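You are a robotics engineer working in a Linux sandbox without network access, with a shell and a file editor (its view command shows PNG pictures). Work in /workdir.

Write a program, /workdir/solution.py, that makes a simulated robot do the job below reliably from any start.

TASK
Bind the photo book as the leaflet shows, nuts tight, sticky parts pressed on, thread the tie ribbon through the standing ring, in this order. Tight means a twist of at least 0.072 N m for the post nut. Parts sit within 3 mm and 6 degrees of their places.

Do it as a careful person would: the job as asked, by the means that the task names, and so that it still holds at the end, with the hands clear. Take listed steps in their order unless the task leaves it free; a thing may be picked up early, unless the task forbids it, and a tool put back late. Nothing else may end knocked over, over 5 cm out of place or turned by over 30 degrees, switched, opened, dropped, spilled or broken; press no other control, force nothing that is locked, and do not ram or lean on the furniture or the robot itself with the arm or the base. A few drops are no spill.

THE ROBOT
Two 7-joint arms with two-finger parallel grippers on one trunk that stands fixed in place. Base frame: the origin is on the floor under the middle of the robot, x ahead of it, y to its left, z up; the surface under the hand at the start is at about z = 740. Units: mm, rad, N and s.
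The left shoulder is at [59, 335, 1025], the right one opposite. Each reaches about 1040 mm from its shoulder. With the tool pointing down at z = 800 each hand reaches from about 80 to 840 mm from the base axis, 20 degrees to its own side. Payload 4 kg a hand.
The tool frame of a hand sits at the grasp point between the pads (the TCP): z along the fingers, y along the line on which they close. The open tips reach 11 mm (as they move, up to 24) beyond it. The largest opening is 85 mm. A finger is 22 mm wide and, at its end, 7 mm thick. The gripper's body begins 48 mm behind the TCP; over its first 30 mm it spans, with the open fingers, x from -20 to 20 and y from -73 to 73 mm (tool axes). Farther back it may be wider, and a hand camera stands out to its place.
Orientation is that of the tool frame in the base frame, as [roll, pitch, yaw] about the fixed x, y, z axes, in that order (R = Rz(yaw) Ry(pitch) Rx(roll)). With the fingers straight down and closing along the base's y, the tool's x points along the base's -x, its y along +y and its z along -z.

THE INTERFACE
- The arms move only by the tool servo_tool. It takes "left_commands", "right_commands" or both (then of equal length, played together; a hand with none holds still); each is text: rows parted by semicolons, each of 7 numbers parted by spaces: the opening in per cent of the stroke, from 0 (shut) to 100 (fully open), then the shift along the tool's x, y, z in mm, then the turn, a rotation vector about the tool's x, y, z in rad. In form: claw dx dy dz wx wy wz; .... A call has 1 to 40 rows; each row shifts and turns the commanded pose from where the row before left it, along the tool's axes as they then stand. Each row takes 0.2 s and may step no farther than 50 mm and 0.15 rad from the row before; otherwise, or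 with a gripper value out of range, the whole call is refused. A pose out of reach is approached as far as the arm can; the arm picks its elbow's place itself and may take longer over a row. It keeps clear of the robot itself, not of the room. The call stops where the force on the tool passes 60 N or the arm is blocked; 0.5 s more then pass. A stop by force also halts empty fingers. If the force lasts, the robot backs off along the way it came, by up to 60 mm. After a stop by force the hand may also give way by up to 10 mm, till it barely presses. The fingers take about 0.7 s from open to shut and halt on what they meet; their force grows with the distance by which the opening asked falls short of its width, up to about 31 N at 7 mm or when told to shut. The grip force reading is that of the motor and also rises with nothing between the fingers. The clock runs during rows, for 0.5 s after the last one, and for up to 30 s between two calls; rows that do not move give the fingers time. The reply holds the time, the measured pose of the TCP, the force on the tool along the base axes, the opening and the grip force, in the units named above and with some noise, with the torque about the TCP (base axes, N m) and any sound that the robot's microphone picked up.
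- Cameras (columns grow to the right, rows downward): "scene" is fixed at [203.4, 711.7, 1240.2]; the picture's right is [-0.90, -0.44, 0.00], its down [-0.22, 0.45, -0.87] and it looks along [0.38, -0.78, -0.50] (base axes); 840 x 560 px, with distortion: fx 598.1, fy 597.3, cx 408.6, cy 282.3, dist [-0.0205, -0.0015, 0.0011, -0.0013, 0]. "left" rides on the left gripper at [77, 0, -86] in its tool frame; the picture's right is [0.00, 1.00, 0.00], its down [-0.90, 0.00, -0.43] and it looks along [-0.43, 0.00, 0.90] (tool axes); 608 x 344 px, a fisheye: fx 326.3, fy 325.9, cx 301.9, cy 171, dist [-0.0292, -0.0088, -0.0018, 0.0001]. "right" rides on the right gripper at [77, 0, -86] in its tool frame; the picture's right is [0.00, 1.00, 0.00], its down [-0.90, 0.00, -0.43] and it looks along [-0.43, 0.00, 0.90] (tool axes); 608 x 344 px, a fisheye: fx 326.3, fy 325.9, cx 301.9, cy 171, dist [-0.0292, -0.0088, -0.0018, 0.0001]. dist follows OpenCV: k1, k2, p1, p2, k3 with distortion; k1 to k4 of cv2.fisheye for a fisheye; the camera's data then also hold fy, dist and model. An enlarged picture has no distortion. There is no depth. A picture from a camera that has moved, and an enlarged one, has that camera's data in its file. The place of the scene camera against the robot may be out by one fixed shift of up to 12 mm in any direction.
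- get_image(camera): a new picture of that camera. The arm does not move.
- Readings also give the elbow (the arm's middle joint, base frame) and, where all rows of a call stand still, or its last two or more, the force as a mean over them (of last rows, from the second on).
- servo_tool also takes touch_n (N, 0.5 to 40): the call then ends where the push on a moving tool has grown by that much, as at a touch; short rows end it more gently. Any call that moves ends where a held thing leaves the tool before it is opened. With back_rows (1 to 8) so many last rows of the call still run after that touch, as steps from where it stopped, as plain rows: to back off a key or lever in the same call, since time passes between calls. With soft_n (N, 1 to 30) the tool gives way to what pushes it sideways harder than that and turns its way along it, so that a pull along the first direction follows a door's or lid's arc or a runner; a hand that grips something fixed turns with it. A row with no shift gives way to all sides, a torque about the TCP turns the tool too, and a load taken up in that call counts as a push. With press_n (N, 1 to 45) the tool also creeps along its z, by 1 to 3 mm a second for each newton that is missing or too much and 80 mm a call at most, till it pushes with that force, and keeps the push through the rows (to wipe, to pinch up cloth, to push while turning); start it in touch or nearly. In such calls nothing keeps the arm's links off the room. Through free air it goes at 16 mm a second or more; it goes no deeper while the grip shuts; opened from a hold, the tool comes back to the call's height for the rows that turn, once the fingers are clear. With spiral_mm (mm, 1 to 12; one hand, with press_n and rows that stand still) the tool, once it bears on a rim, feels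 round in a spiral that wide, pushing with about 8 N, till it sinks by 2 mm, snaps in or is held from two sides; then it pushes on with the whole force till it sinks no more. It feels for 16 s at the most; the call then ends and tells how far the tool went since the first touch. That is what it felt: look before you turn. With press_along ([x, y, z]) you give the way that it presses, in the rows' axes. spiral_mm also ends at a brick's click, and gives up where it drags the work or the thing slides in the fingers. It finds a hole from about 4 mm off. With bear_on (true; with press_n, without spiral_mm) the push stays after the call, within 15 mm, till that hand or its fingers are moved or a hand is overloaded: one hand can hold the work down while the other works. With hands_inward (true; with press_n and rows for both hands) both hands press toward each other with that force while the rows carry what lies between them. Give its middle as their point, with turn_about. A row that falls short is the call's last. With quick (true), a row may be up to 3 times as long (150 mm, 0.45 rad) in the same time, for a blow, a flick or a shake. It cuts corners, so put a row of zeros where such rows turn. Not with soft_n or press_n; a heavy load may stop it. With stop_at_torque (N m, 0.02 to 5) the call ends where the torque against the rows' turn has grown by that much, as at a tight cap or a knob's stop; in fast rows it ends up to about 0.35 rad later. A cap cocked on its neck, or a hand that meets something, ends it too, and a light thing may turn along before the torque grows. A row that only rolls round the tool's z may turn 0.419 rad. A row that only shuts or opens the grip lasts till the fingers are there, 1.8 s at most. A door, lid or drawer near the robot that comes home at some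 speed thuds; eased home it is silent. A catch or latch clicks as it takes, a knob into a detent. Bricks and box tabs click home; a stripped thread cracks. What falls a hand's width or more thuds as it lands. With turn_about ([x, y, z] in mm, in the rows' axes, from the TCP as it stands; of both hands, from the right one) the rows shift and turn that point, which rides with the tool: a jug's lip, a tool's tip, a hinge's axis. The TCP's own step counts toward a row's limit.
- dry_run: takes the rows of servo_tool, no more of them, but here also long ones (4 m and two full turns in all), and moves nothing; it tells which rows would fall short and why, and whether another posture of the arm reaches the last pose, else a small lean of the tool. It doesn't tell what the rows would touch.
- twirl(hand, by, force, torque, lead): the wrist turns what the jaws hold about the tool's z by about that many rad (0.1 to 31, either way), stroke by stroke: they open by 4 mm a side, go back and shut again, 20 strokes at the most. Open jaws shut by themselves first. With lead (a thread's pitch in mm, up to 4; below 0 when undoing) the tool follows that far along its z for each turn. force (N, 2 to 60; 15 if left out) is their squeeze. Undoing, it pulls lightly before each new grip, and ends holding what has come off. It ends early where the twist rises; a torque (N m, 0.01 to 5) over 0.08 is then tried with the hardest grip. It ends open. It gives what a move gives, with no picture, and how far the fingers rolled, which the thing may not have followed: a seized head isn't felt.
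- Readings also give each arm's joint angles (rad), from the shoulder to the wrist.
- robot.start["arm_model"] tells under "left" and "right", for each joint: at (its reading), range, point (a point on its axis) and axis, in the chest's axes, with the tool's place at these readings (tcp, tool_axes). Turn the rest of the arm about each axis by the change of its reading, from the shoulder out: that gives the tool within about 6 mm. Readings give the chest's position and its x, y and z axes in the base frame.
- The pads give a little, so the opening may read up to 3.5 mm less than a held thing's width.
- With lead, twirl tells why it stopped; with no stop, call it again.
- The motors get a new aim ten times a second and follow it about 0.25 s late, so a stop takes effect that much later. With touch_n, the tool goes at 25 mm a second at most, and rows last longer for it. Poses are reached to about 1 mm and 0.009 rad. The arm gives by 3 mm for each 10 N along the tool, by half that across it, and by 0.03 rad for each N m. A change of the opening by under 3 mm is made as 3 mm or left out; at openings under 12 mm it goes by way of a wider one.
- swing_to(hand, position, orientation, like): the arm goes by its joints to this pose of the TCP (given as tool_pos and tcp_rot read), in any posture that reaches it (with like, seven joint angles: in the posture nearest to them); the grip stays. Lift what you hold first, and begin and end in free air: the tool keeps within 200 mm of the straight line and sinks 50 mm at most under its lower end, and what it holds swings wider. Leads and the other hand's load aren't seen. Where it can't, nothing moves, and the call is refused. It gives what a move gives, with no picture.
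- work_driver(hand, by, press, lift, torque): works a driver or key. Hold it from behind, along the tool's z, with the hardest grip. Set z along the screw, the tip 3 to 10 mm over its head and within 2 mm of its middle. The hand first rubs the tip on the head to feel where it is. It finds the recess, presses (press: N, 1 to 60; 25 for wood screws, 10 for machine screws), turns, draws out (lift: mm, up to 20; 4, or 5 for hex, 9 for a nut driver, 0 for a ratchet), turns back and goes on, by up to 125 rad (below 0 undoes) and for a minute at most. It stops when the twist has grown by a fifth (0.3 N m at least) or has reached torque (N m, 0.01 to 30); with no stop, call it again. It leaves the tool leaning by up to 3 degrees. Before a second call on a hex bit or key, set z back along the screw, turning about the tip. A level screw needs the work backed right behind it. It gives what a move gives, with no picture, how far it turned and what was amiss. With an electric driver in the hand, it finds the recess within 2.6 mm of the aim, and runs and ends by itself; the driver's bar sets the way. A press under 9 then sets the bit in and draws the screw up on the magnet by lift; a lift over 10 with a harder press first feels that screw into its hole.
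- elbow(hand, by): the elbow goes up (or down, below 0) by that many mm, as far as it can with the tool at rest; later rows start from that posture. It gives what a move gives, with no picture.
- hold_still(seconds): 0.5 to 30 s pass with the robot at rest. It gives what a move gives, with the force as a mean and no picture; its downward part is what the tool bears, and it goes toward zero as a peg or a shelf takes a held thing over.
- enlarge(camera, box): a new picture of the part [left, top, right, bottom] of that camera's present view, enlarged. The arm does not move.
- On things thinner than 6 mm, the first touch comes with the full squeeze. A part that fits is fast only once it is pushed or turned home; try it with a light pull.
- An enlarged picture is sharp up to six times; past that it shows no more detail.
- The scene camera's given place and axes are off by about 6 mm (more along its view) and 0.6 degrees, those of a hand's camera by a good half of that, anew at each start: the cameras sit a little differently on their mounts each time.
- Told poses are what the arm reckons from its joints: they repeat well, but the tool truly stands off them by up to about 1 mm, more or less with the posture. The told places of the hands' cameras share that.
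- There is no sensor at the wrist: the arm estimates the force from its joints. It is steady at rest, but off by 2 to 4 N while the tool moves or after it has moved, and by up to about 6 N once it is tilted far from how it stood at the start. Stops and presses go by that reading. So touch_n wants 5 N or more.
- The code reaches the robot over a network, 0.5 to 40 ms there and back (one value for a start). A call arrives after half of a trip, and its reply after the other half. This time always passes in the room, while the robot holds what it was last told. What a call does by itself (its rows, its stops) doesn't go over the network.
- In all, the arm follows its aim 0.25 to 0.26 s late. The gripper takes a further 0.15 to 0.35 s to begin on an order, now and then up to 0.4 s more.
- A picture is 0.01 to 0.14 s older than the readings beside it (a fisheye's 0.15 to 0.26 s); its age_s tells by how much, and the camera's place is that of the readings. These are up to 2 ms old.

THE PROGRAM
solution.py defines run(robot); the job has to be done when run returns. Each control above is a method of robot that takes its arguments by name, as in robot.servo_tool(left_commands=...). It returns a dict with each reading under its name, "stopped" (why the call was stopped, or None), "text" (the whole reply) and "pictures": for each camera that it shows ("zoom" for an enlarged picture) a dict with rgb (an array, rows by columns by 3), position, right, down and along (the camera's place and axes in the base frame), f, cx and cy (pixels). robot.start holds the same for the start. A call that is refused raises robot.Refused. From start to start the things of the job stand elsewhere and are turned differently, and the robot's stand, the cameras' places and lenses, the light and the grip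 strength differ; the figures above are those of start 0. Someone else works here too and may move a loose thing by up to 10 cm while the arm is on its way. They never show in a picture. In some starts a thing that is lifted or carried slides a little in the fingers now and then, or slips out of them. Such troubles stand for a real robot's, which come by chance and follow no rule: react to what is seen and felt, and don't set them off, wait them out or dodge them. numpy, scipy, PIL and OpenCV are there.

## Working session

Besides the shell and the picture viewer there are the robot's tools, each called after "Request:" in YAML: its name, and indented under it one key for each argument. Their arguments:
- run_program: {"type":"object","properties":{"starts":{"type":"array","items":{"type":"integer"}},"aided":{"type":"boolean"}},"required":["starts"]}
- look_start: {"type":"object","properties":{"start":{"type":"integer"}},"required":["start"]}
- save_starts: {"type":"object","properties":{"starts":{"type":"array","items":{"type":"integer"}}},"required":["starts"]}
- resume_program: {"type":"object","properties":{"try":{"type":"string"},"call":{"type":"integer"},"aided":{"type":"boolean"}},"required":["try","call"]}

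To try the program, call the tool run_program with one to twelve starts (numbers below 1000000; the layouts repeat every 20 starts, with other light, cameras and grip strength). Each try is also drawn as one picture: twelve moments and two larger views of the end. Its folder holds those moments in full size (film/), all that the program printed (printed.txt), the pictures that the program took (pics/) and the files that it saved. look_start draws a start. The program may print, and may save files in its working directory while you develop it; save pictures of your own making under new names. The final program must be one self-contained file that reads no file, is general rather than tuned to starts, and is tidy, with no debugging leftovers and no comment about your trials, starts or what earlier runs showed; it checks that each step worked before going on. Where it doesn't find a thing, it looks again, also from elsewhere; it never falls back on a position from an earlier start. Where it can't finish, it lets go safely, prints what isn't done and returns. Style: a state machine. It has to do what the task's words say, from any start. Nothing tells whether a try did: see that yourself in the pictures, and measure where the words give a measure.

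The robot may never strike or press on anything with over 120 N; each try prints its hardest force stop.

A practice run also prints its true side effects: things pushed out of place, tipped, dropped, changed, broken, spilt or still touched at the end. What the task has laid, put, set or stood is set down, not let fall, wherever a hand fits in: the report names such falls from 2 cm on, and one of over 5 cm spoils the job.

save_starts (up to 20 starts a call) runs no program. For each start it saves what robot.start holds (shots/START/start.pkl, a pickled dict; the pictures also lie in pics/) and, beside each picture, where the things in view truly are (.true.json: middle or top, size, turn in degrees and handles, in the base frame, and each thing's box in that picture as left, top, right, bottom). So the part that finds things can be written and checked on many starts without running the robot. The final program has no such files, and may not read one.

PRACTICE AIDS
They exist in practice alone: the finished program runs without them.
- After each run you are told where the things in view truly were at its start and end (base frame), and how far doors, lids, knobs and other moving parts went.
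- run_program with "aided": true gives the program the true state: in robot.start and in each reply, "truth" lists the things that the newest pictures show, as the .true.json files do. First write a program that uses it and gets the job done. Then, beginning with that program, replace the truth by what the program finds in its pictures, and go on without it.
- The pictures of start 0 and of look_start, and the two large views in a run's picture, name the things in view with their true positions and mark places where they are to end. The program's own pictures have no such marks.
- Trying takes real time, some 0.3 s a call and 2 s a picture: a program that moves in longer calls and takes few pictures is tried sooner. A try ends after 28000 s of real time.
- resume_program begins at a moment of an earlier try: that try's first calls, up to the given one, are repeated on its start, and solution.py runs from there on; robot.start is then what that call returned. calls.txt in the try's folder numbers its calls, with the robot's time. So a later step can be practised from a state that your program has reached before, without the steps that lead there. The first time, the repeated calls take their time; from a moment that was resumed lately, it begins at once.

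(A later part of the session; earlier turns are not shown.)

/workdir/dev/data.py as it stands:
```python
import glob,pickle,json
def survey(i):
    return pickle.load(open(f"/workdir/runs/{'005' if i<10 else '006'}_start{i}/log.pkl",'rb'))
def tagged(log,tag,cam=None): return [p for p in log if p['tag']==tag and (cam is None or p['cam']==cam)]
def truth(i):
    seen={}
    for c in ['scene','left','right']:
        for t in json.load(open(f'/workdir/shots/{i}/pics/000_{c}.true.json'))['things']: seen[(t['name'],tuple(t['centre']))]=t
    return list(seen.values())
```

```bash
cd /workdir; cat dev/h.py b.sh dev/sum.sh dev/lib.py dev/vm.py; for s in 1 2 4 5 7 18; do echo "--- $s"; grep -E "^==|Trouble|trouble" runs/043_start$s/out.txt | wc -l; done; dev/sum.sh 043 | cut -c1-200
```

```text
# ================= dev harness
import sys, pickle, time, base64, traceback
np.set_printoptions(precision=2, suppress=True, linewidth=200)
LOG, SNAPS, CALLS = [], [], [0]
STOP_AT, RESUME = None, None
def who(n=2):
    f, names = sys._getframe(n), []
    while f and len(names) < 6:
        if f.f_code.co_name in ("step", "_step", "run"): break
        if not f.f_code.co_name.startswith(("<", "_")): names.append(f.f_code.co_name)
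        f = f.f_back
    return [x for x in names if x not in ("watch", "look_down", "look_round", "look")]
def show(p): return "None" if p is None else "%s rpy %s" % (place(p).round(1), np.degrees(Rotation.from_matrix(p[:3, :3]).as_euler("xyz")).round(1))
def state(a, what=""):
    r = a.link.readings
    print("   ", what, a.side, "t", r["time_s"], place(a.pose), "F", a.reading("force"), "w", a.width, "g", a.reading("gripper_force"))
_look = Arm.look
def look(self, point, radius, tag=""):
    v = _look(self, point, radius)
    LOG.append(dict(jpg=cv2.imencode(".jpg", v.rgb.astype(np.uint8)[..., ::-1], [cv2.IMWRITE_JPEG_QUALITY, 97, cv2.IMWRITE_JPEG_SAMPLING_FACTOR, cv2.IMWRITE_JPEG_SAMPLING_FACTOR_444])[1], f=v.told_focus, cx=v.centre[0], cy=v.centre[1], position=v.told[:3, 3], right=v.told[:3, 0], down=v.told[:3, 1], along=v.told[:3, 2],
                    cam=self.side, tag=tag or (who() + [""])[0], mount=self.mount, zoom=self.zoom, width=self.width, point=np.array(point), radius=radius, grey=self.grey, tool=self.pose, marks=[], fits=[], state=CURRENT[0]))
    v.log, v.index = LOG[-1], len(LOG) - 1
    return v
Arm.look = look
CURRENT = [""]
_fit = fit_edges
def fit_edges(views, edges, pose, *a, **k):
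    p, s = _fit(views, edges, pose, *a, **k)
    for v in views:
        v.log["marks"].append(v.project(apply(p, (edges(apply(inverse(p), v.eye)) if callable(edges) else edges)[:, :3]))); v.log["fits"].append((pose, p, s))
    print("    fit", [v.index for v in views], "/".join(who()[:2]), "%.2f" % s, show(p), "| moved", show(inverse(pose) @ p))
    return p, s
_body = fit_body
def fit_body(views, tint, body, guesses, *a):
    t = time.time(); p, s = _body(views, tint, body, guesses, *a)
    for v in views: v.log["marks"].append(v.project(apply(p, body))); v.log["fits"].append((guesses[0], p, s))
    print("    body", [v.index for v in views], "/".join(who()[:2]), "%.2f" % s, show(p), "tilt %.0f" % np.degrees(tilt(p)), "%.1fs" % (time.time() - t))
    return p, s
_hind = hindrances
def hindrances(sighting, grips, missed):
    t = time.time(); s = _hind(sighting, grips, missed)
    if len(sighting.views) > 1: print("    hind", [v.index for v in sighting.views], "best", s.argmin(), np.sort(s)[:6].round(1), "%.1fs" % (time.time() - t))
    return s
_offset = offset
def offset(goal, pose):
    print("    off", show(inverse(goal) @ pose)); return _offset(goal, pose)
_call = Link.call
def call(self, control, **k):
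    CALLS[0] += 1
    r = _call(self, control, **k)
    side = "left" if "left_commands" in k or k.get("hand") == "left" else "right"
    if r.get("stopped"):
        print("    STOP", "/".join(who()[:4]), "touch" if "changed by as much" in r["stopped"] else r["stopped"][:150], r.get(side + "_tool_pos"), r.get(side + "_force"))
    if control == "twirl": print("    twirl", r["fingers rolled"], r.get(side + "_tool_pos"), r.get(side + "_force"), r.get(side + "_torque"), r.get(side + "_gripper_width"))
    for l in r.get("text", "").split("\n"):
        if "out of reach" in l: print("    SHORT", "/".join(who()[:4]), l[:250])
        if "sound" in l or "heard" in l or "microphone" in l: print("    SOUND", "/".join(who()[:4]), l[:200])
    return r
Link.call = call
def traced(cls, name):
    f = getattr(cls, name)
    def _g(self, *a, **k):
        try: return f(self, *a, **k)
        finally: state(self, name)
    setattr(cls, name, _g)
for _n in ("jaws", "push"): traced(Hand, _n)
def freeze(job):
    names = {v: k for k, v in globals().items() if isinstance(v, Part)}; names.update({p: i for i, p in enumerate(PAGES)})
    d = {k: v for k, v in vars(job).items() if k not in ("left", "right", "hands", "active", "left_at")}
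    d["left_at"] = {names[k]: v for k, v in job.left_at.items()}; d["active"] = job.active and job.active.side
    d["H"] = [{k: (names[v] if k == "part" and v is not None else v) for k, v in vars(h).items() if k not in ("link", "chain", "overview")} for h in job.hands]
    return pickle.dumps(d)
def thaw(job, blob):
    d = pickle.loads(blob); part = lambda k: PAGES[k] if isinstance(k, int) else globals()[k]
    for h, hd in zip(job.hands, d.pop("H")):
        vars(h).update(hd); h.part = None if h.part is None else part(h.part)
    vars(job).update(d); job.left_at = {part(k): v for k, v in d["left_at"].items()}; job.active = d["active"] and getattr(job, d["active"])
def experiment(job, st): return st
def run(robot):
    sys.stdout = open("out.txt", "w"); model = robot.start.get("arm_model")
    try:
        if RESUME:
            name, CALLS[0], blob, model = pickle.loads(base64.b64decode(RESUME)); robot.start["arm_model"] = model
        job, st = Job(robot), State.FIND_JIG
        if RESUME: thaw(job, blob); st = experiment(job, State[name])
        while st not in (State.DONE, State.GIVEN_UP):
            CURRENT[0] = st.name; SNAPS.append((st.name, CALLS[0], freeze(job), model))
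            print("==", len(SNAPS) - 1, st.name, "call", CALLS[0], "t", job.left.link.readings["time_s"], "pic", len(LOG), "laid", job.laid, "fail", job.failures); sys.stdout.flush()
            if st.name == STOP_AT: break
            st = job.step(st)
        print("END", st.name); job.finish()
    except Exception:
        traceback.print_exc(file=sys.stdout)
    finally:
        pickle.dump(LOG, open("log.pkl", "wb")); pickle.dump(SNAPS, open("snaps.pkl", "wb")); sys.stdout.flush()
#!/bin/bash
# b.sh [STOP_STATE|-] [RUN SNAP [extra.py]] : dev build
cd /workdir; cat src/*.py dev/h.py > solution.py
[ -n "$1" ] && [ "$1" != - ] && echo "STOP_AT = '$1'" >> solution.py
[ -n "$2" ] && python - "$2" "$3" <<'P'
import sys,glob,pickle,base64
d=glob.glob(f"/workdir/runs/{sys.argv[1]}*")[0]; s=pickle.load(open(d+"/snaps.pkl",'rb'))[int(sys.argv[2])]
open('/workdir/solution.py','a').write("RESUME = %r\n"%base64.b64encode(pickle.dumps(s))); print("resume",d.split('/')[-1],s[0],"call",s[1])
P
[ -n "$4" ] && cat "$4" >> solution.py
python -m py_compile solution.py
#!/bin/bash
# sum.sh RUN : troubles and the end of each try
for d in $(ls -d /workdir/runs/$1_* | sort -V); do echo "# $(basename $d)"; awk '/^==/{s=$2" "$3" pic "$9} /^While/{sub(/^While [^:]*: /,""); print "  ["s"] "$0} /left the tool|SOUND|SHORT/{print "  ["s"] "substr($0,5,110)} /^END|Error/{print "  "$0" (last "s")"}' $d/out.txt | cut -c1-170 | uniq; done
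import sys,os,pickle,glob,time; sys.path.insert(0,'/workdir/dev')
for f in sorted(glob.glob('/workdir/src/*.py')): exec(compile(open(f).read(),f,'exec'))
from data import *; from view import sheet
np.set_printoptions(precision=2,suppress=True,linewidth=200)
def draw(view,items,scale=1):
    im=np.ascontiguousarray(np.clip(view.rgb,0,255).astype(np.uint8))
    if scale!=1: im=cv2.resize(im,None,fx=scale,fy=scale,interpolation=cv2.INTER_CUBIC)
    for pts,col in items:
        for u in view.project(np.array(pts).reshape(-1,3)):
            if np.all(np.abs(u)<5000): cv2.circle(im,tuple(int(round(x*8)) for x in (u+0.5)*scale-0.5),8,col,-1,cv2.LINE_AA,3)
    return im
def ortho(v,plane,half,step,grid=10):
    im=v.sample(grid_on(plane,half,step)); im=np.ascontiguousarray(im.transpose(1,0,2)[::-1].clip(0,255).astype(np.uint8))
    if grid:
        for k in np.arange(-(half//grid)*grid,half,grid):
            for l in np.arange(-(half//grid)*grid,half,grid):
                cv2.drawMarker(im,(int(round((k+half)/step)),im.shape[0]-1-int(round((l+half)/step))),(0,0,255) if k or l else (0,255,0),cv2.MARKER_CROSS,7)
    return im
class FakeLink:
    def __init__(s,i=5): s.readings=pickle.load(open(f'/workdir/shots/{i}/start.pkl','rb'))
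_FL=FakeLink()
def arms(i):
    M=pickle.load(open('/workdir/tmp/mounts.pkl','rb')); out={}
    for h in ('left','right'):
        a=Arm(_FL,h); a.mount,a.zoom=M[i,h]; out[h]=a
    return out
def views(i,tag,h):
    a=arms(i)[h]; T={t['name']:t for t in truth(i)}
    C=np.array(T['blue photo page']['centre'])+[0,65,0] if h=='left' else np.array(T['heart sticker']['centre'])+[83,-20,0]
    a.grey=table_grey([View(p,a,C,190) for p in tagged(survey(i),'cal',h)]); return [View(p,a,C,190) for p in tagged(survey(i),tag,h)]
from vm import runlog
def lv(p):
    a=Arm(_FL,p['cam']); a.mount,a.zoom=p['mount'],p['zoom']; a.grey=p.get('grey',a.grey); v=View(p,a,p['point'],p.get('radius',50)); v.width=p['width']; v.tool=p.get('tool'); return v
def show(p): return "%s rpy %s" % (place(p), np.degrees(Rotation.from_matrix(p[:3, :3]).as_euler("xyz")))
"""vm.py RUN cols size idx|tag ... : pictures of a run's log with their fitted marks"""
import sys,glob,pickle; sys.path.insert(0,'/workdir/dev')
import numpy as np, cv2
from view import sheet
class Pic(dict):
    def __missing__(s,k):
        if k!='rgb': raise KeyError(k)
        return np.ascontiguousarray(cv2.imdecode(s['jpg'],1)[...,::-1])
def runlog(r):
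    g=glob.glob(f"/workdir/runs/{r}/log.pkl") or glob.glob(f"/workdir/runs/{r}*/log.pkl")
    return [Pic(p) for p in pickle.load(open(g[0],'rb'))]
def marked(p):
    im=np.ascontiguousarray(p['rgb'])
    for m in p.get('marks',[])[-2:]:
        for u in m.reshape(-1,2):
            if np.all(np.abs(u)<5000): cv2.circle(im,tuple(int(round(x*8)) for x in u),8,(0,255,0),-1,cv2.LINE_AA,3)
    return im
if __name__=="__main__":
    ims=[];lab=[]
    for r in sys.argv[1].split(','):
        L=runlog(r); ids=[]
        for a in sys.argv[4:]:
            if ':' in a: ids+=list(range(len(L)))[slice(*[int(x) if x else None for x in a.split(':')])]
            elif a.lstrip('-').isdigit(): ids.append(int(a)%len(L))
            else: ids+=[i for i,p in enumerate(L) if a in (p['tag'],p.get('state'))]
        for i in ids: ims.append(marked(L[i])); lab.append(f"{r} {i} {L[i]['tag']}")
    sheet(ims,'/workdir/tmp/a.png',int(sys.argv[2]),int(sys.argv[3]),lab)
--- 1
34
--- 2
29
--- 4
32
--- 5
36
--- 7
12
--- 18
26
# 043_start1
  [7 BACK_COVER pic 50] the back cover does not lie in its place.
  [8 BACK_COVER pic 54] the back cover does not lie in its place.
  [29 RING pic 142] the right arm does not reach its goal.
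  [30 RING pic 144] the right arm does not reach its goal.
  [31 RING pic 158] the right arm does not reach its goal.
  [32 RING pic 172] the right arm does not reach its goal.
  [33 RING pic 186] the right arm does not reach its goal.
  END GIVEN_UP (last 33 RING pic 186)
# 043_start2
  [7 BACK_COVER pic 50] the back cover does not lie in its place.
  [9 PRESS_COVER pic 56] the press has not built up.
  [10 PRESS_COVER pic 56] the press has not built up.
  [24 SET_NUT pic 104] SHORT play/go/move/carry left hand out of reach, approached as far as the arm can: row 8 (row 8: joint 4 at it
  [24 SET_NUT pic 104] the left arm does not reach its goal.
  [24 SET_NUT pic 104] SHORT play/go/let_go/recover left hand out of reach, approached as far as the arm can: row 4 (row 4: joint 4 a
  [25 SET_NUT pic 105] the left arm finds no place to look from.
  [26 SET_NUT pic 105] the left arm finds no place to look from.
  [27 SET_NUT pic 105] the left arm finds no place to look from.
  [28 SET_NUT pic 105] the left arm finds no place to look from.
  END GIVEN_UP (last 28 SET_NUT pic 105)
# 043_start4
  [7 BACK_COVER pic 46] the back cover does not go between the guides.
  [8 BACK_COVER pic 49] the right arm does not reach its goal.
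  [27 HEART pic 127] the heart has shifted in the fingers.
  [28 HEART pic 131] the heart has shifted in the fingers.
  [29 HEART pic 138] the heart has shifted in the fingers.
  [30 HEART pic 145] the heart has shifted in the fingers.
  [31 HEART pic 152] the heart has shifted in the fingers.
  END GIVEN_UP (last 31 HEART pic 152)
# 043_start5
  [3 PARK_RING pic 20] STOP play/go/move/set_down stopped in row 5 (right hand): the held thing left the tool; the commanded pose is 
  [3 PARK_RING pic 20] the right arm was stopped on its way.
  [26 HEART pic 120] the heart has shifted in the fingers.
  [27 HEART pic 124] the heart has shifted in the fingers.
  [29 WHITE_TAG pic 140] STOP play/go/move/take stopped in row 6 (right hand): the held thing left the tool; the commanded pose is now 
  [29 WHITE_TAG pic 140] the right arm was stopped on its way.
  [31 RING pic 151] the right arm does not reach its goal.
  [32 RING pic 153] the right arm does not reach its goal.
  [33 RING pic 167] STOP play/go/move/take stopped in row 6 (right hand): the held thing left the tool; the commanded pose is now 
  [33 RING pic 167] the right arm was stopped on its way.
  [34 RING pic 180] the right arm does not reach its goal.
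  [35 RING pic 185] the right arm does not reach its goal.
  END GIVEN_UP (last 35 RING pic 185)
# 043_start7
  [7 BACK_COVER pic 50] the back cover does not go between the guides.
  [8 BACK_COVER pic 53] the back cover does not go between the guides.
  [9 BACK_COVER pic 65] the back cover does not go between the guides.
  [10 BACK_COVER pic 77] the back cover does not go between the guides.
  [11 BACK_COVER pic 84] the back cover does not go between the guides.
  END GIVEN_UP (last 11 BACK_COVER pic 84)
# 043_start18
  [21 SET_NUT pic 102] the posts do not show.
  [21 SET_NUT pic 102] the right arm does not reach its goal.
  [22 SET_NUT pic 105] the right arm does not reach its goal.
  [23 SET_NUT pic 105] the right arm does not reach its goal.
  [24 SET_NUT pic 122] the right arm does not reach its goal.
  [25 SET_NUT pic 129] the right arm does not reach its goal.
  END GIVEN_UP (last 25 SET_NUT pic 129)
```

```bash
cd /workdir; for s in 1 2 4 5 7 18; do echo "#### $s"; awk '/^==/{p=($3=="GREEN_TAG"||$3=="BACK_COVER"||$3=="PRESS_COVER")} p' runs/043_start$s/out.txt | grep -v "body\|hind" | cut -c1-175 | head -42; done
```

```text
#### 1
== 6 GREEN_TAG call 256 t 512.5 pic 44 laid 0 fail 0
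    fit [44] measure_jig/green_tag 0.91 [534.9 -44.7 789.2] rpy [ -0.   0. -90.] | moved [-0.  -0.3 -0.8] rpy [-0.   0.   0.1]
    fit [46] inspect/find 1.00 [ 436.2 -399.   754.2] rpy [ -0.   -0.  -88.9] | moved [0.5 0.  2.2] rpy [-0.  -0.   0.5]
    fit [47] confirm/take 1.00 [ 436.1 -399.2  754.2] rpy [  0.   -0.  -88.9] | moved [ 0.3 -0.1 -0. ] rpy [ 0. -0. -0.]
    jaws right t 537.9 [ 437.3 -427.8  774.9] F [-0.5, -1.2, 1.0] w 40.0 g 19.8
    fit [48] regauge/put_in_recess 0.91 [535.7 -90.  805.6] rpy [  0.4  -0.3 -89.8] | moved [-0.6  0.3 -0.1] rpy [ 0.1 -0.2  0.4]
    jaws right t 552.5 [ 535.1 -119.9  810. ] F [-0.3, -1.3, 0.5] w 46.4 g 0.1
    fit [49] measure_laid/in_place 1.00 [534.9 -90.6 789.3] rpy [ -0.1  -1.8 -90.1] | moved [0.4 0.  0.6] rpy [-0.1 -1.8 -0.1]
    off [0.4 0.  0.6] rpy [-0.1 -1.8 -0.1]
== 7 BACK_COVER call 291 t 558.4 pic 50 laid 0 fail 0
    fit [50] measure_jig/back_cover 0.90 [535.1 -44.7 789. ] rpy [ -0.    0.  -90.1] | moved [ 0.1  0.2 -1. ] rpy [-0.  0. -0.]
    fit [51] confirm/take 0.97 [424.3  -8.9 752.2] rpy [ -0.1  -0.1 -90.6] | moved [-0.1 -0.8  0. ] rpy [ 0.  0. -0.]
    jaws right t 582.4 [424.8  34.8 790.7] F [0.2, -1.2, 0.1] w 42.4 g 27.4
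    fit [52] regauge/put_between_guides 0.89 [534.4 -45.3 809.9] rpy [ -0.2   0.  -90. ] | moved [ 0.3 -0.3 -0. ] rpy [-0.   0.   0.1]
    jaws right t 595.3 [535.   -0.8 831.6] F [-0.8, -0.6, 0.7] w 54.0 g 0.1
    fit [53] measure_laid/in_place 0.69 [535.9 -44.4 788.7] rpy [ -1.   -1.9 -90.3] | moved [-0.3 -0.2 -1.3] rpy [-1.  -1.9 -0.2]
    off [-0.3  0.8 -1.3] rpy [-1.  -1.9 -0.2]
While laying the back cover in the jig: the back cover does not lie in its place.
    jaws right t 613.6 [535.5 -77.6 882.9] F [0.0, -1.8, 1.6] w 85.2 g 0.1
== 8 BACK_COVER call 322 t 615.4 pic 54 laid 0 fail 1
    fit [54] measure_jig/back_cover 0.90 [534.9 -44.5 789.3] rpy [ -0.    0.  -90.1] | moved [-0.2 -0.2 -0.7] rpy [-0.  0.  0.]
    fit [55] measure_laid/in_place 0.71 [535.5 -44.3 788. ] rpy [ -0.   -2.5 -89.8] | moved [-0.2 -0.4 -2. ] rpy [-0.  -2.5  0.3]
    off [-0.2  0.6 -2. ] rpy [-0.  -2.5  0.3]
    fit [56, 57, 58] measure_cover/inspect 0.92 [535.4 -44.1 790.4] rpy [ 0.5  0.1 89.9] | moved [-0.  -0.1  0.4] rpy [ 0.5 -0.2  0. ]
    fit [59] confirm/take 0.98 [534.9 -45.4 790.4] rpy [ -0.5  -0.1 -90.1] | moved [ 1.3 -0.5 -0. ] rpy [ 0.  0. -0.]
    jaws right t 676.5 [535.8  -1.3 828.6] F [-0.6, -1.1, 1.3] w 42.4 g 27.3
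    fit [60] regauge/put_between_guides 0.87 [535.2 -43.7 810.1] rpy [  0.2   0.3 -90.1] | moved [-1.2  0.1 -0.2] rpy [ 0.   0.1 -0. ]
    jaws right t 689.0 [535.5  -1.5 831.6] F [0.7, -1.1, 2.1] w 54.0 g 0.0
    fit [61] measure_laid/in_place 0.72 [535.3 -44.4 788.1] rpy [  0.1  -2.5 -89.7] | moved [-0.1 -0.6 -1.9] rpy [ 0.1 -2.5  0.3]
    off [-0.1  0.4 -1.9] rpy [ 0.1 -2.5  0.3]
While laying the back cover in the jig: the back cover does not lie in its place.
    jaws right t 707.2 [535.2 -76.9 881.4] F [0.7, -1.6, 1.7] w 85.2 g 0.1
== 9 BACK_COVER call 368 t 709.0 pic 62 laid 0 fail 2
    fit [62] measure_jig/back_cover 0.91 [535.2 -44.9 789.1] rpy [ -0.    0.  -90.1] | moved [ 0.4  0.3 -0.9] rpy [-0.  0. -0.]
    fit [63] measure_laid/in_place 0.75 [535.9 -44.5 788.8] rpy [ -1.7  -1.5 -90.2] | moved [ 0.6 -0.3 -1.2] rpy [-1.7 -1.5 -0.1]
    off [-0.4  0.7 -1.2] rpy [-1.7 -1.5 -0.1]
    fit [64, 65, 66] measure_cover/inspect 0.83 [535.5 -44.2 790.6] rpy [ 0.2  0.  89.9] | moved [0.  0.  0.3] rpy [ 0.3 -0.1  0.1]
    fit [67] confirm/take 0.97 [535.  -45.7 790.6] rpy [ -0.2  -0.  -90.1] | moved [ 1.5 -0.4 -0. ] rpy [-0.   0.  -0.1]
    jaws right t 769.0 [535.7  -1.4 828.4] F [0.2, -1.1, 1.1] w 42.4 g 27.7
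    fit [68] regauge/put_between_guides 0.88 [535.  -43.4 809.5] rpy [  0.1   0.1 -90.1] | moved [-1.4 -0.2 -0.7] rpy [ 0.   0.1 -0.1]
    jaws right t 781.5 [535.7  -2.1 830.4] F [0.7, -0.7, 1.5] w 54.0 g 0.0
    fit [69] measure_laid/in_place 0.83 [535.8 -44.8 789.5] rpy [ -1.3  -0.2 -90.1] | moved [-0.1 -0.3 -0.5] rpy [-1.3 -0.2 -0. ]
#### 2
== 6 GREEN_TAG call 257 t 507.6 pic 44 laid 0 fail 0
    fit [44] measure_jig/green_tag 0.69 [687.4 -43.1 782.8] rpy [  0.   -0.  -90.1] | moved [-2.2  2.4 -7.2] rpy [ 0. -0. -0.]
    fit [46] inspect/find 1.00 [ 596.8 -372.5  754.7] rpy [ -0.   -0.  -91.3] | moved [0.3 0.3 2.7] rpy [-0.  -0.  -0.2]
    fit [47] confirm/take 1.00 [ 596.6 -372.6  754.7] rpy [ -0.   -0.  -91.3] | moved [ 0.1 -0.2 -0. ] rpy [-0.  0.  0.]
    jaws right t 531.0 [ 595.7 -400.2  774.9] F [-0.5, 1.2, 2.1] w 40.0 g 18.0
    fit [48] regauge/put_in_recess 0.97 [686.2 -88.4 804.4] rpy [  0.   -0.2 -90.2] | moved [-0.1 -0.2  0.1] rpy [-0.2 -0.  -0.2]
    jaws right t 546.5 [ 686.3 -116.3  805.6] F [0.5, 1.0, 0.7] w 45.5 g 0.0
    fit [49] measure_laid/in_place 1.00 [686.2 -88.9 790.3] rpy [  0.4  -0.7 -89.8] | moved [ 0.4 -0.1  1.6] rpy [ 0.4 -0.7  0.3]
    off [ 0.4 -1.1  1.6] rpy [ 0.4 -0.7  0.3]
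== 7 BACK_COVER call 292 t 552.1 pic 50 laid 0 fail 0
    fit [50] measure_jig/back_cover 0.69 [687.4 -43.2 782.7] rpy [ -0.    0.  -90.1] | moved [ 0.1 -0.  -7.3] rpy [-0.   0.   0.1]
    fit [51] confirm/take 0.96 [575.5  -9.2 752.9] rpy [ -0.1  -0.1 -90.2] | moved [-0.4 -0.4 -0. ] rpy [ 0.  0. -0.]
    jaws right t 564.6 [576.3  32.3 790.9] F [0.5, 0.6, 1.3] w 42.5 g 19.3
    fit [52] regauge/put_between_guides 0.69 [687.7 -43.3 809. ] rpy [  0.1  -1.8 -90.1] | moved [-0.5  0.3 -1.1] rpy [ 0.3 -1.6  0. ]
    jaws right t 577.5 [687.1  -3.8 835.5] F [-1.2, 1.5, 1.3] w 54.4 g 0.1
    fit [53] measure_laid/in_place 0.96 [685.3 -45.2 791.7] rpy [ -0.2  -1.3 -90.2] | moved [ 0.  -0.1  1.7] rpy [-0.2 -1.3 -0.2]
    off [ 2.  -2.1  1.7] rpy [-0.2 -1.3 -0.2]
While laying the back cover in the jig: the back cover does not lie in its place.
    jaws right t 584.2 [687.6 -75.7 882. ] F [-0.4, 0.4, 1.3] w 85.1 g 0.0
== 8 BACK_COVER call 321 t 585.9 pic 54 laid 0 fail 1
    fit [54] measure_jig/back_cover 0.95 [685.1 -45.2 789.3] rpy [  0.    0.  -90.1] | moved [ 2.  -2.2 -0.7] rpy [ 0.   0.  -0.1]
    fit [55] measure_laid/in_place 0.94 [685.  -45.4 791.8] rpy [ -0.1  -1.3 -90.2] | moved [-0.8 -0.1  1.8] rpy [-0.1 -1.3 -0.1]
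    off [ 0.2 -0.1  1.8] rpy [-0.1 -1.3 -0.1]
== 9 PRESS_COVER call 327 t 590.6 pic 56 laid 0 fail 0
    STOP play/go/lower/push touch [685.7, -75.1, 818.4] [-0.5, 1.1, 1.9]
    push right t 618.5 [685.5 -75.1 817.8] F [-5.2, 0.1, 27.3] w 0.0 g 22.0
While pressing the back cover on the green tag: the press has not built up.
    jaws right t 621.3 [685.  -75.6 818.8] F [0.1, 1.0, 2.2] w 8.1 g 0.1
== 10 PRESS_COVER call 352 t 623.0 pic 56 laid 0 fail 1
    STOP play/go/lower/push touch [685.4, -75.0, 818.4] [-0.3, 0.1, 2.0]
    push right t 650.2 [685.2 -75.1 817.6] F [-4.5, -1.9, 26.9] w 0.0 g 21.8
While pressing the back cover on the green tag: the press has not built up.
    jaws right t 652.5 [686.2 -75.  818.6] F [1.1, 0.5, 3.0] w 7.8 g 0.1
== 11 PRESS_COVER call 377 t 654.2 pic 56 laid 0 fail 2
    STOP play/go/lower/push touch [685.6, -75.2, 818.4] [-0.1, -0.5, 2.4]
    push right t 680.1 [685.5 -75.1 817.6] F [-8.2, -4.8, 26.8] w 0.0 g 21.4
    fit [56] measure_laid/book 0.95 [685.8 -44.4 791.8] rpy [ -0.2  -1.4 -90. ] | moved [-0.8 -0.3  1.8] rpy [-0.2 -1.4  0.2]
    fit [57] measure_laid/book 0.93 [685.3 -44.5 791.7] rpy [ -0.3  -1.4 -88.8] | moved [-0.7  0.1  1.7] rpy [-0.3 -1.4 -0.1]
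#### 4
== 6 GREEN_TAG call 221 t 420.4 pic 40 laid 0 fail 0
    fit [40] measure_jig/green_tag 0.96 [584.7 -44.6 789.1] rpy [  0.    0.  -90.3] | moved [ 0.1  0.2 -0.9] rpy [ 0.  0. -0.]
    fit [42] inspect/find 1.00 [ 491.9 -405.7  754.7] rpy [  0.   -0.  -88.1] | moved [-0.6  0.4  2.7] rpy [ 0.  -0.  -0.4]
    fit [43] confirm/take 1.00 [ 491.4 -405.4  754.7] rpy [  0.  -0. -88.] | moved [-0.3 -0.5 -0. ] rpy [0.  0.  0.1]
    jaws right t 444.6 [ 492.  -433.5  774.9] F [-0.7, 0.0, 0.2] w 40.0 g 19.7
    fit [44] regauge/put_in_recess 0.91 [583.7 -90.4 804.3] rpy [ -0.1   0.2 -90.3] | moved [ 0.1 -0.6  0.1] rpy [-0.1 -0.1 -0.3]
    jaws right t 459.3 [ 584.4 -117.8  808.6] F [-1.0, 0.4, -0.4] w 46.4 g 0.1
    fit [45] measure_laid/in_place 1.00 [584.6 -89.7 789.2] rpy [ -0.   -1.7 -90.6] | moved [-0.4  0.1  0.5] rpy [-0.  -1.7 -0.3]
    off [-0.4  0.1  0.5] rpy [-0.  -1.7 -0.3]
== 7 BACK_COVER call 256 t 465.0 pic 46 laid 0 fail 0
    fit [46] measure_jig/back_cover 0.60 [587.3 -42.3 781.5] rpy [  0.    0.  -90.3] | moved [-2.4  2.5 -8.5] rpy [0. 0. 0.]
    fit [47] confirm/take 0.99 [474.7  -7.8 752.3] rpy [  0.1   0.  -90.6] | moved [-0.1 -0.2  0. ] rpy [0.  0.  0.1]
    jaws right t 488.2 [475.3  35.7 790.7] F [0.3, 0.4, 0.7] w 42.5 g 19.6
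    fit [48] regauge/put_between_guides 0.89 [587.  -43.3 810.3] rpy [  0.1   0.1 -90.7] | moved [ 0.4 -0.1  0.2] rpy [-0.  0. -0.]
    STOP play/go/lower/put_between_guides touch [587.7, 1.8, 836.9] [-0.7, -1.0, 1.5]
While laying the back cover in the jig: the back cover does not go between the guides.
    STOP play/go/lower/set_down touch [475.6, 35.8, 790.7] [0.1, 1.0, 1.5]
    jaws right t 509.5 [475.6  35.8 790.7] F [0.0, 1.2, 1.3] w 52.4 g 0.0
== 8 BACK_COVER call 284 t 511.2 pic 49 laid 0 fail 1
    fit [49] measure_jig/back_cover 0.65 [587.2 -42.5 781.6] rpy [  0.   -0.  -90.3] | moved [ 0.2 -0.  -8.4] rpy [ 0. -0.  0.]
    fit [50] measure_laid/in_place 0.62 [591.6 -42.9 786.5] rpy [  0.9   1.8 -90.4] | moved [ 1.4  0.3 -3.5] rpy [ 0.9  1.8 -0.2]
    off [ 0.4  4.3 -3.5] rpy [ 0.9  1.8 -0.2]
    fit [51, 52, 53] measure_cover/inspect 0.40 [488.6 -24.1 770.5] rpy [  -7.2   36.4 -130.3] | moved [-2.7 -0.4  0.7] rpy [ 1.4  1.9 -2.2]
    fit [56, 57, 58] measure_cover/inspect 0.94 [475.5  -7.6 752.1] rpy [ -0.6   0.1 -90.6] | moved [-0.   0.1  0.4] rpy [-0.1  0.   0. ]
    fit [59] confirm/take 0.95 [474.8  -7.8 752.1] rpy [ -0.6   0.1 -90.6] | moved [ 0.2 -0.6  0. ] rpy [0. 0. 0.]
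    jaws right t 632.3 [476.   36.5 791. ] F [-0.4, 0.1, 0.7] w 42.5 g 19.8
    fit [60] regauge/put_between_guides 0.90 [587.6 -42.2 810.6] rpy [ -0.1   0.  -90.1] | moved [0.6 0.1 0.9] rpy [ 0.1 -0.1  0.1]
    jaws right t 645.4 [588.1   3.  836.7] F [0.4, -0.1, -0.3] w 54.4 g 0.0
While laying the back cover in the jig: the right arm does not reach its goal.
    jaws right t 649.0 [587.8   2.6 876.1] F [-0.9, 0.1, 1.1] w 62.5 g 0.0
== 9 BACK_COVER call 349 t 650.7 pic 61 laid 0 fail 2
    fit [61] measure_jig/back_cover 0.94 [584.5 -44.2 789.2] rpy [  0.    0.  -90.3] | moved [ 1.7 -2.7 -0.8] rpy [ 0.  0. -0.]
    fit [62] measure_laid/in_place 0.56 [586.6 -44.5 789. ] rpy [  0.    0.4 -90.1] | moved [ 0.3  0.1 -1. ] rpy [0.  0.4 0.2]
    off [ 0.3  2.1 -1. ] rpy [0.  0.4 0.2]
    fit [63, 64, 65] measure_cover/inspect 0.87 [588.5 -41.5 797.9] rpy [ 1.3 -0.3 90. ] | moved [ 0.1 -0.1  0.5] rpy [ 1.6 -0.2  0.1]
    fit [66] confirm/take 0.92 [587.8 -41.6 797.9] rpy [ -1.3   0.3 -90. ] | moved [ 0.1 -0.6  0. ] rpy [ 0.  0. -0.]
    jaws right t 724.2 [588.6   2.  836.2] F [-0.6, -0.3, 0.0] w 42.8 g 19.6
    fit [67] regauge/put_between_guides 0.87 [584.4 -44.9 810.4] rpy [  0.   -0.1 -90.5] | moved [0.4 0.2 0.6] rpy [ 0.2 -0.3  0.1]
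    jaws right t 736.6 [584.6  -0.5 829.8] F [-1.1, -1.0, 0.0] w 55.6 g 0.0
    fit [68] measure_laid/in_place 0.93 [584.2 -44.  790.4] rpy [  0.1   0.  -90. ] | moved [-0.2 -0.3  0.4] rpy [0.1 0.  0.3]
    off [-0.2 -0.3  0.4] rpy [0.1 0.  0.3]
== 10 PRESS_COVER call 394 t 753.1 pic 69 laid 0 fail 0
#### 5
== 7 GREEN_TAG call 305 t 655.9 pic 52 laid 0 fail 0
    fit [52] measure_jig/green_tag 0.96 [634.9 -94.5 789.9] rpy [  0.    0.  -89.6] | moved [ 0.3 -0.1 -0.1] rpy [0. 0. 0.]
    fit [54] inspect/find 1.00 [ 551.9 -436.8  754.5] rpy [  0.   -0.  -89.7] | moved [0.4 0.1 2.5] rpy [ 0.  -0.  -0.3]
    fit [55] confirm/take 1.00 [ 552.1 -436.8  754.5] rpy [ -0.   -0.  -89.7] | moved [-0.   0.2 -0. ] rpy [-0. -0.  0.]
    jaws right t 680.3 [ 551.6 -465.5  774.6] F [0.3, 1.8, -0.1] w 39.9 g 20.8
    fit [56] regauge/put_in_recess 0.89 [ 635.3 -140.3  803. ] rpy [ -0.2  -1.5 -89.8] | moved [ 0.1 -0.6 -0.8] rpy [-0.2 -1.5 -0.1]
    jaws right t 695.2 [ 635.6 -169.8  808.8] F [1.0, 0.7, 0.1] w 46.5 g 0.0
    fit [57] measure_laid/in_place 1.00 [ 635.3 -140.2  788.9] rpy [  0.1  -1.8 -89.1] | moved [0.2 0.1 0.3] rpy [ 0.1 -1.8  0.5]
    off [0.2 0.1 0.3] rpy [ 0.1 -1.8  0.5]
== 8 BACK_COVER call 340 t 700.8 pic 58 laid 0 fail 0
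    fit [58] measure_jig/back_cover 0.94 [635.  -94.4 789.9] rpy [  0.   -0.  -89.7] | moved [-0.1  0.1 -0.1] rpy [ 0. -0. -0.]
    fit [59] confirm/take 0.98 [525.2 -60.8 752.4] rpy [ -0.   -0.  -89.6] | moved [-0.1  0.5 -0. ] rpy [-0.  0.  0.]
    jaws right t 724.7 [524.5 -17.2 791.1] F [1.2, 0.4, 1.7] w 42.2 g 41.8
    fit [60] regauge/put_between_guides 0.91 [634.9 -94.7 809.6] rpy [  0.    0.1 -89.6] | moved [ 0.  -0.2 -0.3] rpy [0.1 0.2 0.1]
    jaws right t 737.5 [634.5 -50.9 832.3] F [0.3, 0.5, 0.9] w 54.1 g 0.1
    fit [61] measure_laid/in_place 0.96 [634.5 -94.4 790.4] rpy [ -0.1  -0.2 -89.7] | moved [-0.  -0.5  0.4] rpy [-0.1 -0.2  0. ]
    off [-0.  -0.5  0.4] rpy [-0.1 -0.2  0. ]
== 9 PRESS_COVER call 368 t 754.1 pic 62 laid 0 fail 0
    STOP play/go/lower/push touch [635.5, -124.0, 816.9] [0.8, 1.4, 1.6]
    push right t 780.4 [ 635.4 -124.   816.4] F [-2.5, 0.1, 25.6] w 0.0 g 32.8
    fit [62] measure_laid/book 0.96 [634.5 -94.3 790.2] rpy [ -0.   -0.1 -89.7] | moved [-0.1 -0.5  0.2] rpy [-0.  -0.1 -0. ]
    fit [63] measure_laid/book 0.93 [634.5 -93.5 790.6] rpy [ -0.2  -0.  -89.8] | moved [0.1 0.5 0.6] rpy [-0.2 -0.  -0.2]
#### 7
== 6 GREEN_TAG call 256 t 544.7 pic 44 laid 0 fail 0
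    fit [44] measure_jig/green_tag 0.96 [585.8 -96.1 789.9] rpy [  0.   -0.  -89.7] | moved [-0.1  0.  -0.1] rpy [ 0. -0.  0.]
    fit [46] inspect/find 1.00 [ 496.8 -442.3  754.9] rpy [  0.   -0.  -90.5] | moved [ 0.5 -0.   2.9] rpy [ 0.  -0.   0.6]
    fit [47] confirm/take 1.00 [ 496.6 -442.   754.9] rpy [ -0.   -0.  -90.5] | moved [-0.3 -0.2 -0. ] rpy [-0. -0. -0.]
    jaws right t 568.9 [ 496.  -470.   774.8] F [-1.5, 1.5, 1.5] w 39.9 g 19.6
    fit [48] regauge/put_in_recess 0.96 [ 586.7 -141.7  804.8] rpy [  0.2   0.  -89.8] | moved [ 0.1  0.2 -0.4] rpy [ 0.1 -0.2  0.2]
    jaws right t 583.2 [ 585.8 -169.9  809.4] F [-1.4, 0.1, 1.5] w 46.5 g 0.1
    fit [49] measure_laid/in_place 0.99 [ 586.3 -142.1  789.2] rpy [  0.1  -1.9 -89.7] | moved [-0.5  0.2  0.5] rpy [ 0.1 -1.9  0. ]
    off [0.5 0.2 0.5] rpy [ 0.1 -1.9  0. ]
== 7 BACK_COVER call 291 t 588.9 pic 50 laid 0 fail 0
    fit [50] measure_jig/back_cover 0.67 [588.7 -93.8 782.1] rpy [ -0.    0.  -89.6] | moved [-2.3  2.9 -7.9] rpy [-0.   0.   0.1]
    fit [51] confirm/take 0.98 [476.9 -62.2 752.4] rpy [  0.1  -0.2 -89.2] | moved [-0.1  0.4  0. ] rpy [-0.  0. -0.]
    jaws right t 612.1 [476.3 -17.6 790.4] F [-0.7, 0.9, 3.4] w 42.3 g 19.8
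    fit [52] regauge/put_between_guides 0.93 [588.9 -94.7 809.4] rpy [ -0.1   0.1 -89.7] | moved [ 0.2 -0.   0. ] rpy [-0.1 -0.  -0.2]
    STOP play/go/lower/put_between_guides touch [588.2, -49.2, 836.4] [-1.8, 1.3, 3.0]
While laying the back cover in the jig: the back cover does not go between the guides.
    STOP play/go/lower/set_down touch [476.4, -17.4, 790.6] [-1.4, 0.7, 1.8]
    jaws right t 632.7 [476.4 -17.4 790.5] F [-1.3, 0.9, 1.3] w 52.5 g 0.1
== 8 BACK_COVER call 319 t 634.4 pic 53 laid 0 fail 1
    fit [53] measure_jig/back_cover 0.67 [588.7 -93.9 781.7] rpy [ -0.    0.  -89.7] | moved [ 0.1  0.  -8.3] rpy [-0.  0. -0.]
    fit [54] measure_laid/in_place 0.70 [592.8 -94.3 787.5] rpy [  0.3   0.4 -89.7] | moved [ 1.4  0.1 -2.5] rpy [ 0.3  0.4 -0.1]
    off [ 0.4  4.1 -2.5] rpy [ 0.3  0.4 -0.1]
    fit [55, 56, 57] measure_cover/inspect 0.42 [492.7 -79.3 774. ] rpy [  -5.9   35.2 -127.2] | moved [-5.4 -0.4 -0.5] rpy [-0.5 -2.7  0.6]
    fit [60, 61, 62] measure_cover/inspect 0.88 [477.3 -62.6 752.6] rpy [ -0.1  -0.3 -89.4] | moved [0.  0.  0.4] rpy [-0.1 -0.  -0. ]
    fit [63] confirm/take 0.96 [477.3 -62.1 752.6] rpy [ -0.1  -0.3 -89.4] | moved [-0.5 -0.   0. ] rpy [0. 0. 0.]
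    jaws right t 754.3 [477.4 -18.3 792. ] F [-1.5, -0.5, 2.8] w 42.3 g 19.5
    fit [64] regauge/put_between_guides 0.90 [589.2 -94.4 810.2] rpy [  0.3  -0.  -90.2] | moved [0.3 0.5 0.4] rpy [ 0.   0.  -0.3]
    STOP play/go/lower/put_between_guides touch [588.7, -50.1, 837.8] [-1.3, 0.3, 1.6]
While laying the back cover in the jig: the back cover does not go between the guides.
    STOP play/go/lower/set_down touch [477.8, -17.6, 791.9] [-1.6, 0.4, 2.0]
    jaws right t 775.4 [477.8 -17.6 792. ] F [-1.6, 0.6, 1.3] w 52.5 g 0.0
== 9 BACK_COVER call 386 t 777.1 pic 65 laid 0 fail 2
    fit [65] measure_jig/back_cover 0.68 [588.8 -93.6 780.4] rpy [ -0.   -0.  -89.7] | moved [-0.3  0.1 -9.6] rpy [-0. -0. -0.]
    fit [66] measure_laid/in_place 0.67 [592.7 -94.6 787.4] rpy [  0.4   0.6 -89.8] | moved [ 1.  -0.1 -2.6] rpy [ 0.4  0.6 -0.1]
    off [ 1.   3.9 -2.6] rpy [ 0.4  0.6 -0.1]
    fit [67, 68, 69] measure_cover/inspect 0.45 [486.5 -79.6 766.3] rpy [  6.1 -36.3  50.9] | moved [ 1.   2.5 -0.8] rpy [-3.  -0.2  0.1]
    fit [72, 73, 74] measure_cover/inspect 0.84 [478.1 -61.9 752.9] rpy [ 0.4  0.1 90.1] | moved [-0.  -0.1  0.3] rpy [ 0.1  0.1 -0. ]
    fit [75] confirm/take 0.94 [478.1 -61.9 752.9] rpy [ -0.4  -0.1 -89.9] | moved [-0. -0. -0.] rpy [ 0. -0.  0.]
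    jaws right t 896.7 [477.9 -18.1 791.3] F [-0.4, 1.9, 1.4] w 42.3 g 19.8
    fit [76] regauge/put_between_guides 0.91 [588.6 -93.6 809.2] rpy [ -0.   -0.  -89.9] | moved [-0.1  0.1 -0.2] rpy [ 0. -0. -0.]
    STOP play/go/lower/put_between_guides touch [588.1, -50.0, 837.2] [-0.8, 0.6, 1.7]
While laying the back cover in the jig: the back cover does not go between the guides.
#### 18
== 6 GREEN_TAG call 257 t 541.9 pic 44 laid 0 fail 0
    fit [44] measure_jig/green_tag 0.92 [636.4 -95.4 788.3] rpy [  0.  -0. -90.] | moved [ 0.2  0.5 -1.7] rpy [ 0. -0.  0.]
    fit [46] inspect/find 0.95 [ 552.4 -437.   753.2] rpy [ -0.  -0. -90.] | moved [-0.4  0.4  1.2] rpy [-0.  -0.  -0.7]
    fit [47] confirm/take 1.00 [ 552.3 -437.4  753.2] rpy [ -0.  -0. -90.] | moved [ 0.4 -0.1  0. ] rpy [-0.  -0.   0.1]
    jaws right t 565.2 [ 551.8 -465.5  773.2] F [1.1, -1.4, 1.7] w 40.0 g 19.8
    fit [48] regauge/put_in_recess 0.96 [ 636.6 -140.3  805.5] rpy [ -0.   -0.3 -90.1] | moved [-0.  -0.3  0.6] rpy [-0.1 -0.3 -0.1]
    jaws right t 579.4 [ 636.6 -169.1  807.9] F [0.7, -0.8, 0.7] w 46.4 g 0.0
    fit [49] measure_laid/in_place 1.00 [ 636.5 -140.5  788.7] rpy [  0.5  -1.8 -90.1] | moved [-0.4  0.1  0.1] rpy [ 0.5 -1.8 -0.1]
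    off [-0.4  0.1  0.1] rpy [ 0.5 -1.8 -0.1]
== 7 BACK_COVER call 292 t 585.1 pic 50 laid 0 fail 0
    fit [50] measure_jig/back_cover 0.90 [636.1 -95.5 787.9] rpy [  0.  -0. -90.] | moved [ 0.1 -0.3 -2.1] rpy [ 0. -0.  0.]
    fit [51] confirm/take 0.97 [526.4 -59.8 751.4] rpy [  0.2  -0.1 -90.2] | moved [-0.3  0.4  0. ] rpy [-0.  0.  0.]
    jaws right t 608.8 [526.4 -15.9 789.3] F [2.6, -1.7, 1.6] w 42.4 g 33.7
    fit [52] regauge/put_between_guides 0.87 [636.5 -95.2 810.5] rpy [  0.1  -0.2 -90.2] | moved [0.2 0.  0. ] rpy [-0.  -0.  -0.2]
    jaws right t 621.3 [635.7 -51.4 830.9] F [-0.2, -0.5, 2.4] w 55.2 g 0.1
    fit [53] measure_laid/in_place 0.86 [636.1 -94.7 789.8] rpy [  0.1  -0.9 -90.5] | moved [ 0.2 -0.  -0.2] rpy [ 0.1 -0.9 -0.5]
    off [-0.8 -0.  -0.2] rpy [ 0.1 -0.9 -0.5]
== 8 PRESS_COVER call 320 t 637.5 pic 54 laid 0 fail 0
    STOP play/go/lower/push touch [636.7, -125.3, 817.6] [0.0, 0.4, 1.9]
    push right t 662.7 [ 636.7 -125.4  817. ] F [-3.3, -0.6, 25.7] w 0.0 g 24.8
    fit [54] measure_laid/book 0.96 [635.5 -95.1 789.1] rpy [  0.1  -0.2 -90.2] | moved [ 0.6  0.4 -0.9] rpy [ 0.1 -0.2 -0.2]
    fit [55] measure_laid/book 0.84 [634.5 -93.6 789.9] rpy [ -0.4  -0.2 -90. ] | moved [ 0.2  0.4 -0.1] rpy [-0.4 -0.2  0. ]
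```

```bash
cd /workdir; ls runs/043_start18 runs/043_start18/film | head -40; awk '/^==/{p=($3=="SET_NUT"||$3=="SQUARE")} p' runs/043_start18/out.txt | cut -c1-175 | head -40; tail -5 runs/043_start18/calls.txt | cut -c1-200
```

```text
runs/043_start18:
calls.txt
film
film.png
log.pkl
out.txt
pics
printed.txt
snaps.pkl
solution.py

runs/043_start18/film:
00_0s.png
01_33s.png
02_94s.png
03_167s.png
04_247s.png
05_349s.png
06_502s.png
07_705s.png
08_913s.png
09_1126s.png
10_1336s.png
11_1567s.png
== 20 SQUARE call 679 t 1116.6 pic 101 laid 11 fail 0
    jaws right t 1133.2 [ 636.1 -119.4  819.7] F [1.8, -2.3, 1.9] w 58.0 g 19.9
    jaws right t 1135.0 [ 636.1 -119.4  819.8] F [1.9, -2.3, 1.9] w 72.4 g 0.0
    fit [101] measure_laid/in_place 0.91 [636.7 -95.7 817. ] rpy [  0.9   0.1 -90.5] | moved [ 0.2  0.  -0.1] rpy [ 0.9  0.1 -0.2]
    off [ 0.2  1.  -0.1] rpy [ 0.9  0.1 -0.2]
== 21 SET_NUT call 696 t 1140.5 pic 102 laid 11 fail 0
    jaws right t 1150.9 [ 508.3 -174.5  777.8] F [0.6, -2.3, 1.0] w 14.8 g 21.1
    fit [103] regauge/onto_posts 1.00 [654.9 -80.1 832.5] rpy [ -0.    0.1 -90.5] | moved [ 0.1  0.1 -0.1] rpy [-0.   0.1 -0. ]
    fit [103] measure_posts/onto_posts 0.71 [635.8 -95.7 789.1] rpy [  0.    0.  -90.4] | moved [-0.2  0.2  0. ] rpy [-0.   0.  -0.1]
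    STOP play/go/lower/onto_posts touch [655.3, -51.4, 851.0] [1.2, -1.9, 0.8]
    fit [104] regauge/onto_posts 0.90 [655.5 -76.8 834.2] rpy [  0.1   1.6 -90.1] | moved [-0.  -0.  -0.5] rpy [0.  1.5 0. ]
    fit [104] measure_posts/onto_posts 0.25 [637.8 -95.1 789.1] rpy [  0.    0.  -90.3] | moved [-0.4  0.6  0. ] rpy [-0.  0.  0.]
While setting the nuts on the posts: the posts do not show.
While letting go: the right arm does not reach its goal.
== 22 SET_NUT call 718 t 1169.9 pic 105 laid 11 fail 1
While setting the nuts on the posts: the right arm does not reach its goal.
    jaws right t 1172.7 [ 508.  -174.4  910.5] F [3.2, -0.7, 1.4] w 85.2 g 0.1
== 23 SET_NUT call 722 t 1174.3 pic 105 laid 11 fail 2
    fit [105, 106, 107] upright_nut/nut_on_post 0.19 [656.5 -49.8 818.1] rpy [  0.    0.  -90.3] | moved [-0.3 -0.4  0. ] rpy [0. 0. 0.]
    body [115, 116, 117] measure_nut/inspect 0.26 [ 529.9 -155.3  748.8] rpy [ 26.8  19.7 -12. ] tilt 33 0.4s
    fit [115, 116, 117] upright_nut/measure_nut 0.31 [ 534.2 -155.1  753.7] rpy [ 0. -0. -0.] | moved [-0.2 -0.3  0.4] rpy [ 0. -0. -0.]
    body [118, 119, 120] measure_nut/inspect 1.00 [ 552.8 -195.   751.7] rpy [-1.3 -0.4  2.1] tilt 1 0.3s
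    fit [118, 119, 120] upright_nut/measure_nut 0.98 [ 552.7 -194.8  752. ] rpy [ 0. -0. -0.] | moved [-0.  -0.1  0.4] rpy [ 0. -0. -0.]
    hind [118, 119, 120] best 36 [-0. -0.  0.  0.  0.  0.] 1.3s
    jaws right t 1360.4 [ 552.5 -194.7  778.1] F [1.3, -0.3, 1.3] w 14.8 g 19.3
While setting the nuts on the posts: the right arm does not reach its goal.
    jaws right t 1383.2 [ 552.6 -194.1  776.2] F [0.6, -1.6, 2.1] w 24.8 g 0.0
== 24 SET_NUT call 819 t 1384.9 pic 122 laid 11 fail 3
    fit [122, 123, 124] upright_nut/nut_on_post 0.16 [656.1 -49.8 817.7] rpy [ -0.   -0.  -90.3] | moved [ 0.3 -0.3 -0.4] rpy [-0. -0.  0.]
    body [125, 126, 127] measure_nut/inspect 1.00 [ 552.8 -194.5  751.7] rpy [-1.3 -0.1 -1.6] tilt 1 0.4s
    fit [125, 126, 127] upright_nut/measure_nut 1.00 [ 552.8 -194.3  751.9] rpy [ 0. -0. -0.] | moved [0.  0.  0.3] rpy [ 0. -0. -0.]
    hind [125, 126, 127] best 36 [-0. -0.  0.  0.  0.  0.] 1.4s
    jaws right t 1457.4 [ 553.5 -193.8  777.2] F [1.0, -2.4, 0.9] w 14.8 g 19.3
While setting the nuts on the posts: the right arm does not reach its goal.
    STOP play/go/lower/set_down touch [553.5, -193.9, 777.0] [1.4, -2.1, 0.6]
    jaws right t 1471.4 [ 553.5 -193.9  777. ] F [1.5, -2.0, 0.3] w 25.2 g 0.0
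== 25 SET_NUT call 863 t 1473.1 pic 129 laid 11 fail 4
    fit [129, 130, 131] upright_nut/nut_on_post 0.14 [656.9 -49.8 817.6] rpy [ -0.    0.  -90.3] | moved [ 0.2 -0.  -0.5] rpy [-0.  0. -0.]
    body [132, 133, 134] measure_nut/inspect 1.00 [ 553.1 -194.8  751.8] rpy [  1.7  -0.1 179.2] tilt 2 0.4s
    fit [132, 133, 134] upright_nut/measure_nut 1.00 [ 553.1 -194.5  752. ] rpy [ 0. -0. -0.] | moved [-0.  -0.   0.3] rpy [ 0. -0. -0.]
906 1559.8 s servo_tool
907 1561.5 s servo_tool
908 1562.6 s servo_tool
909 1564.4 s servo_tool
910 1567.1 s servo_tool
```

```bash
cd /workdir; python dev/vm.py 043_start18 3 500 100 101 102 103 104 105
```

```text
(no output)
```

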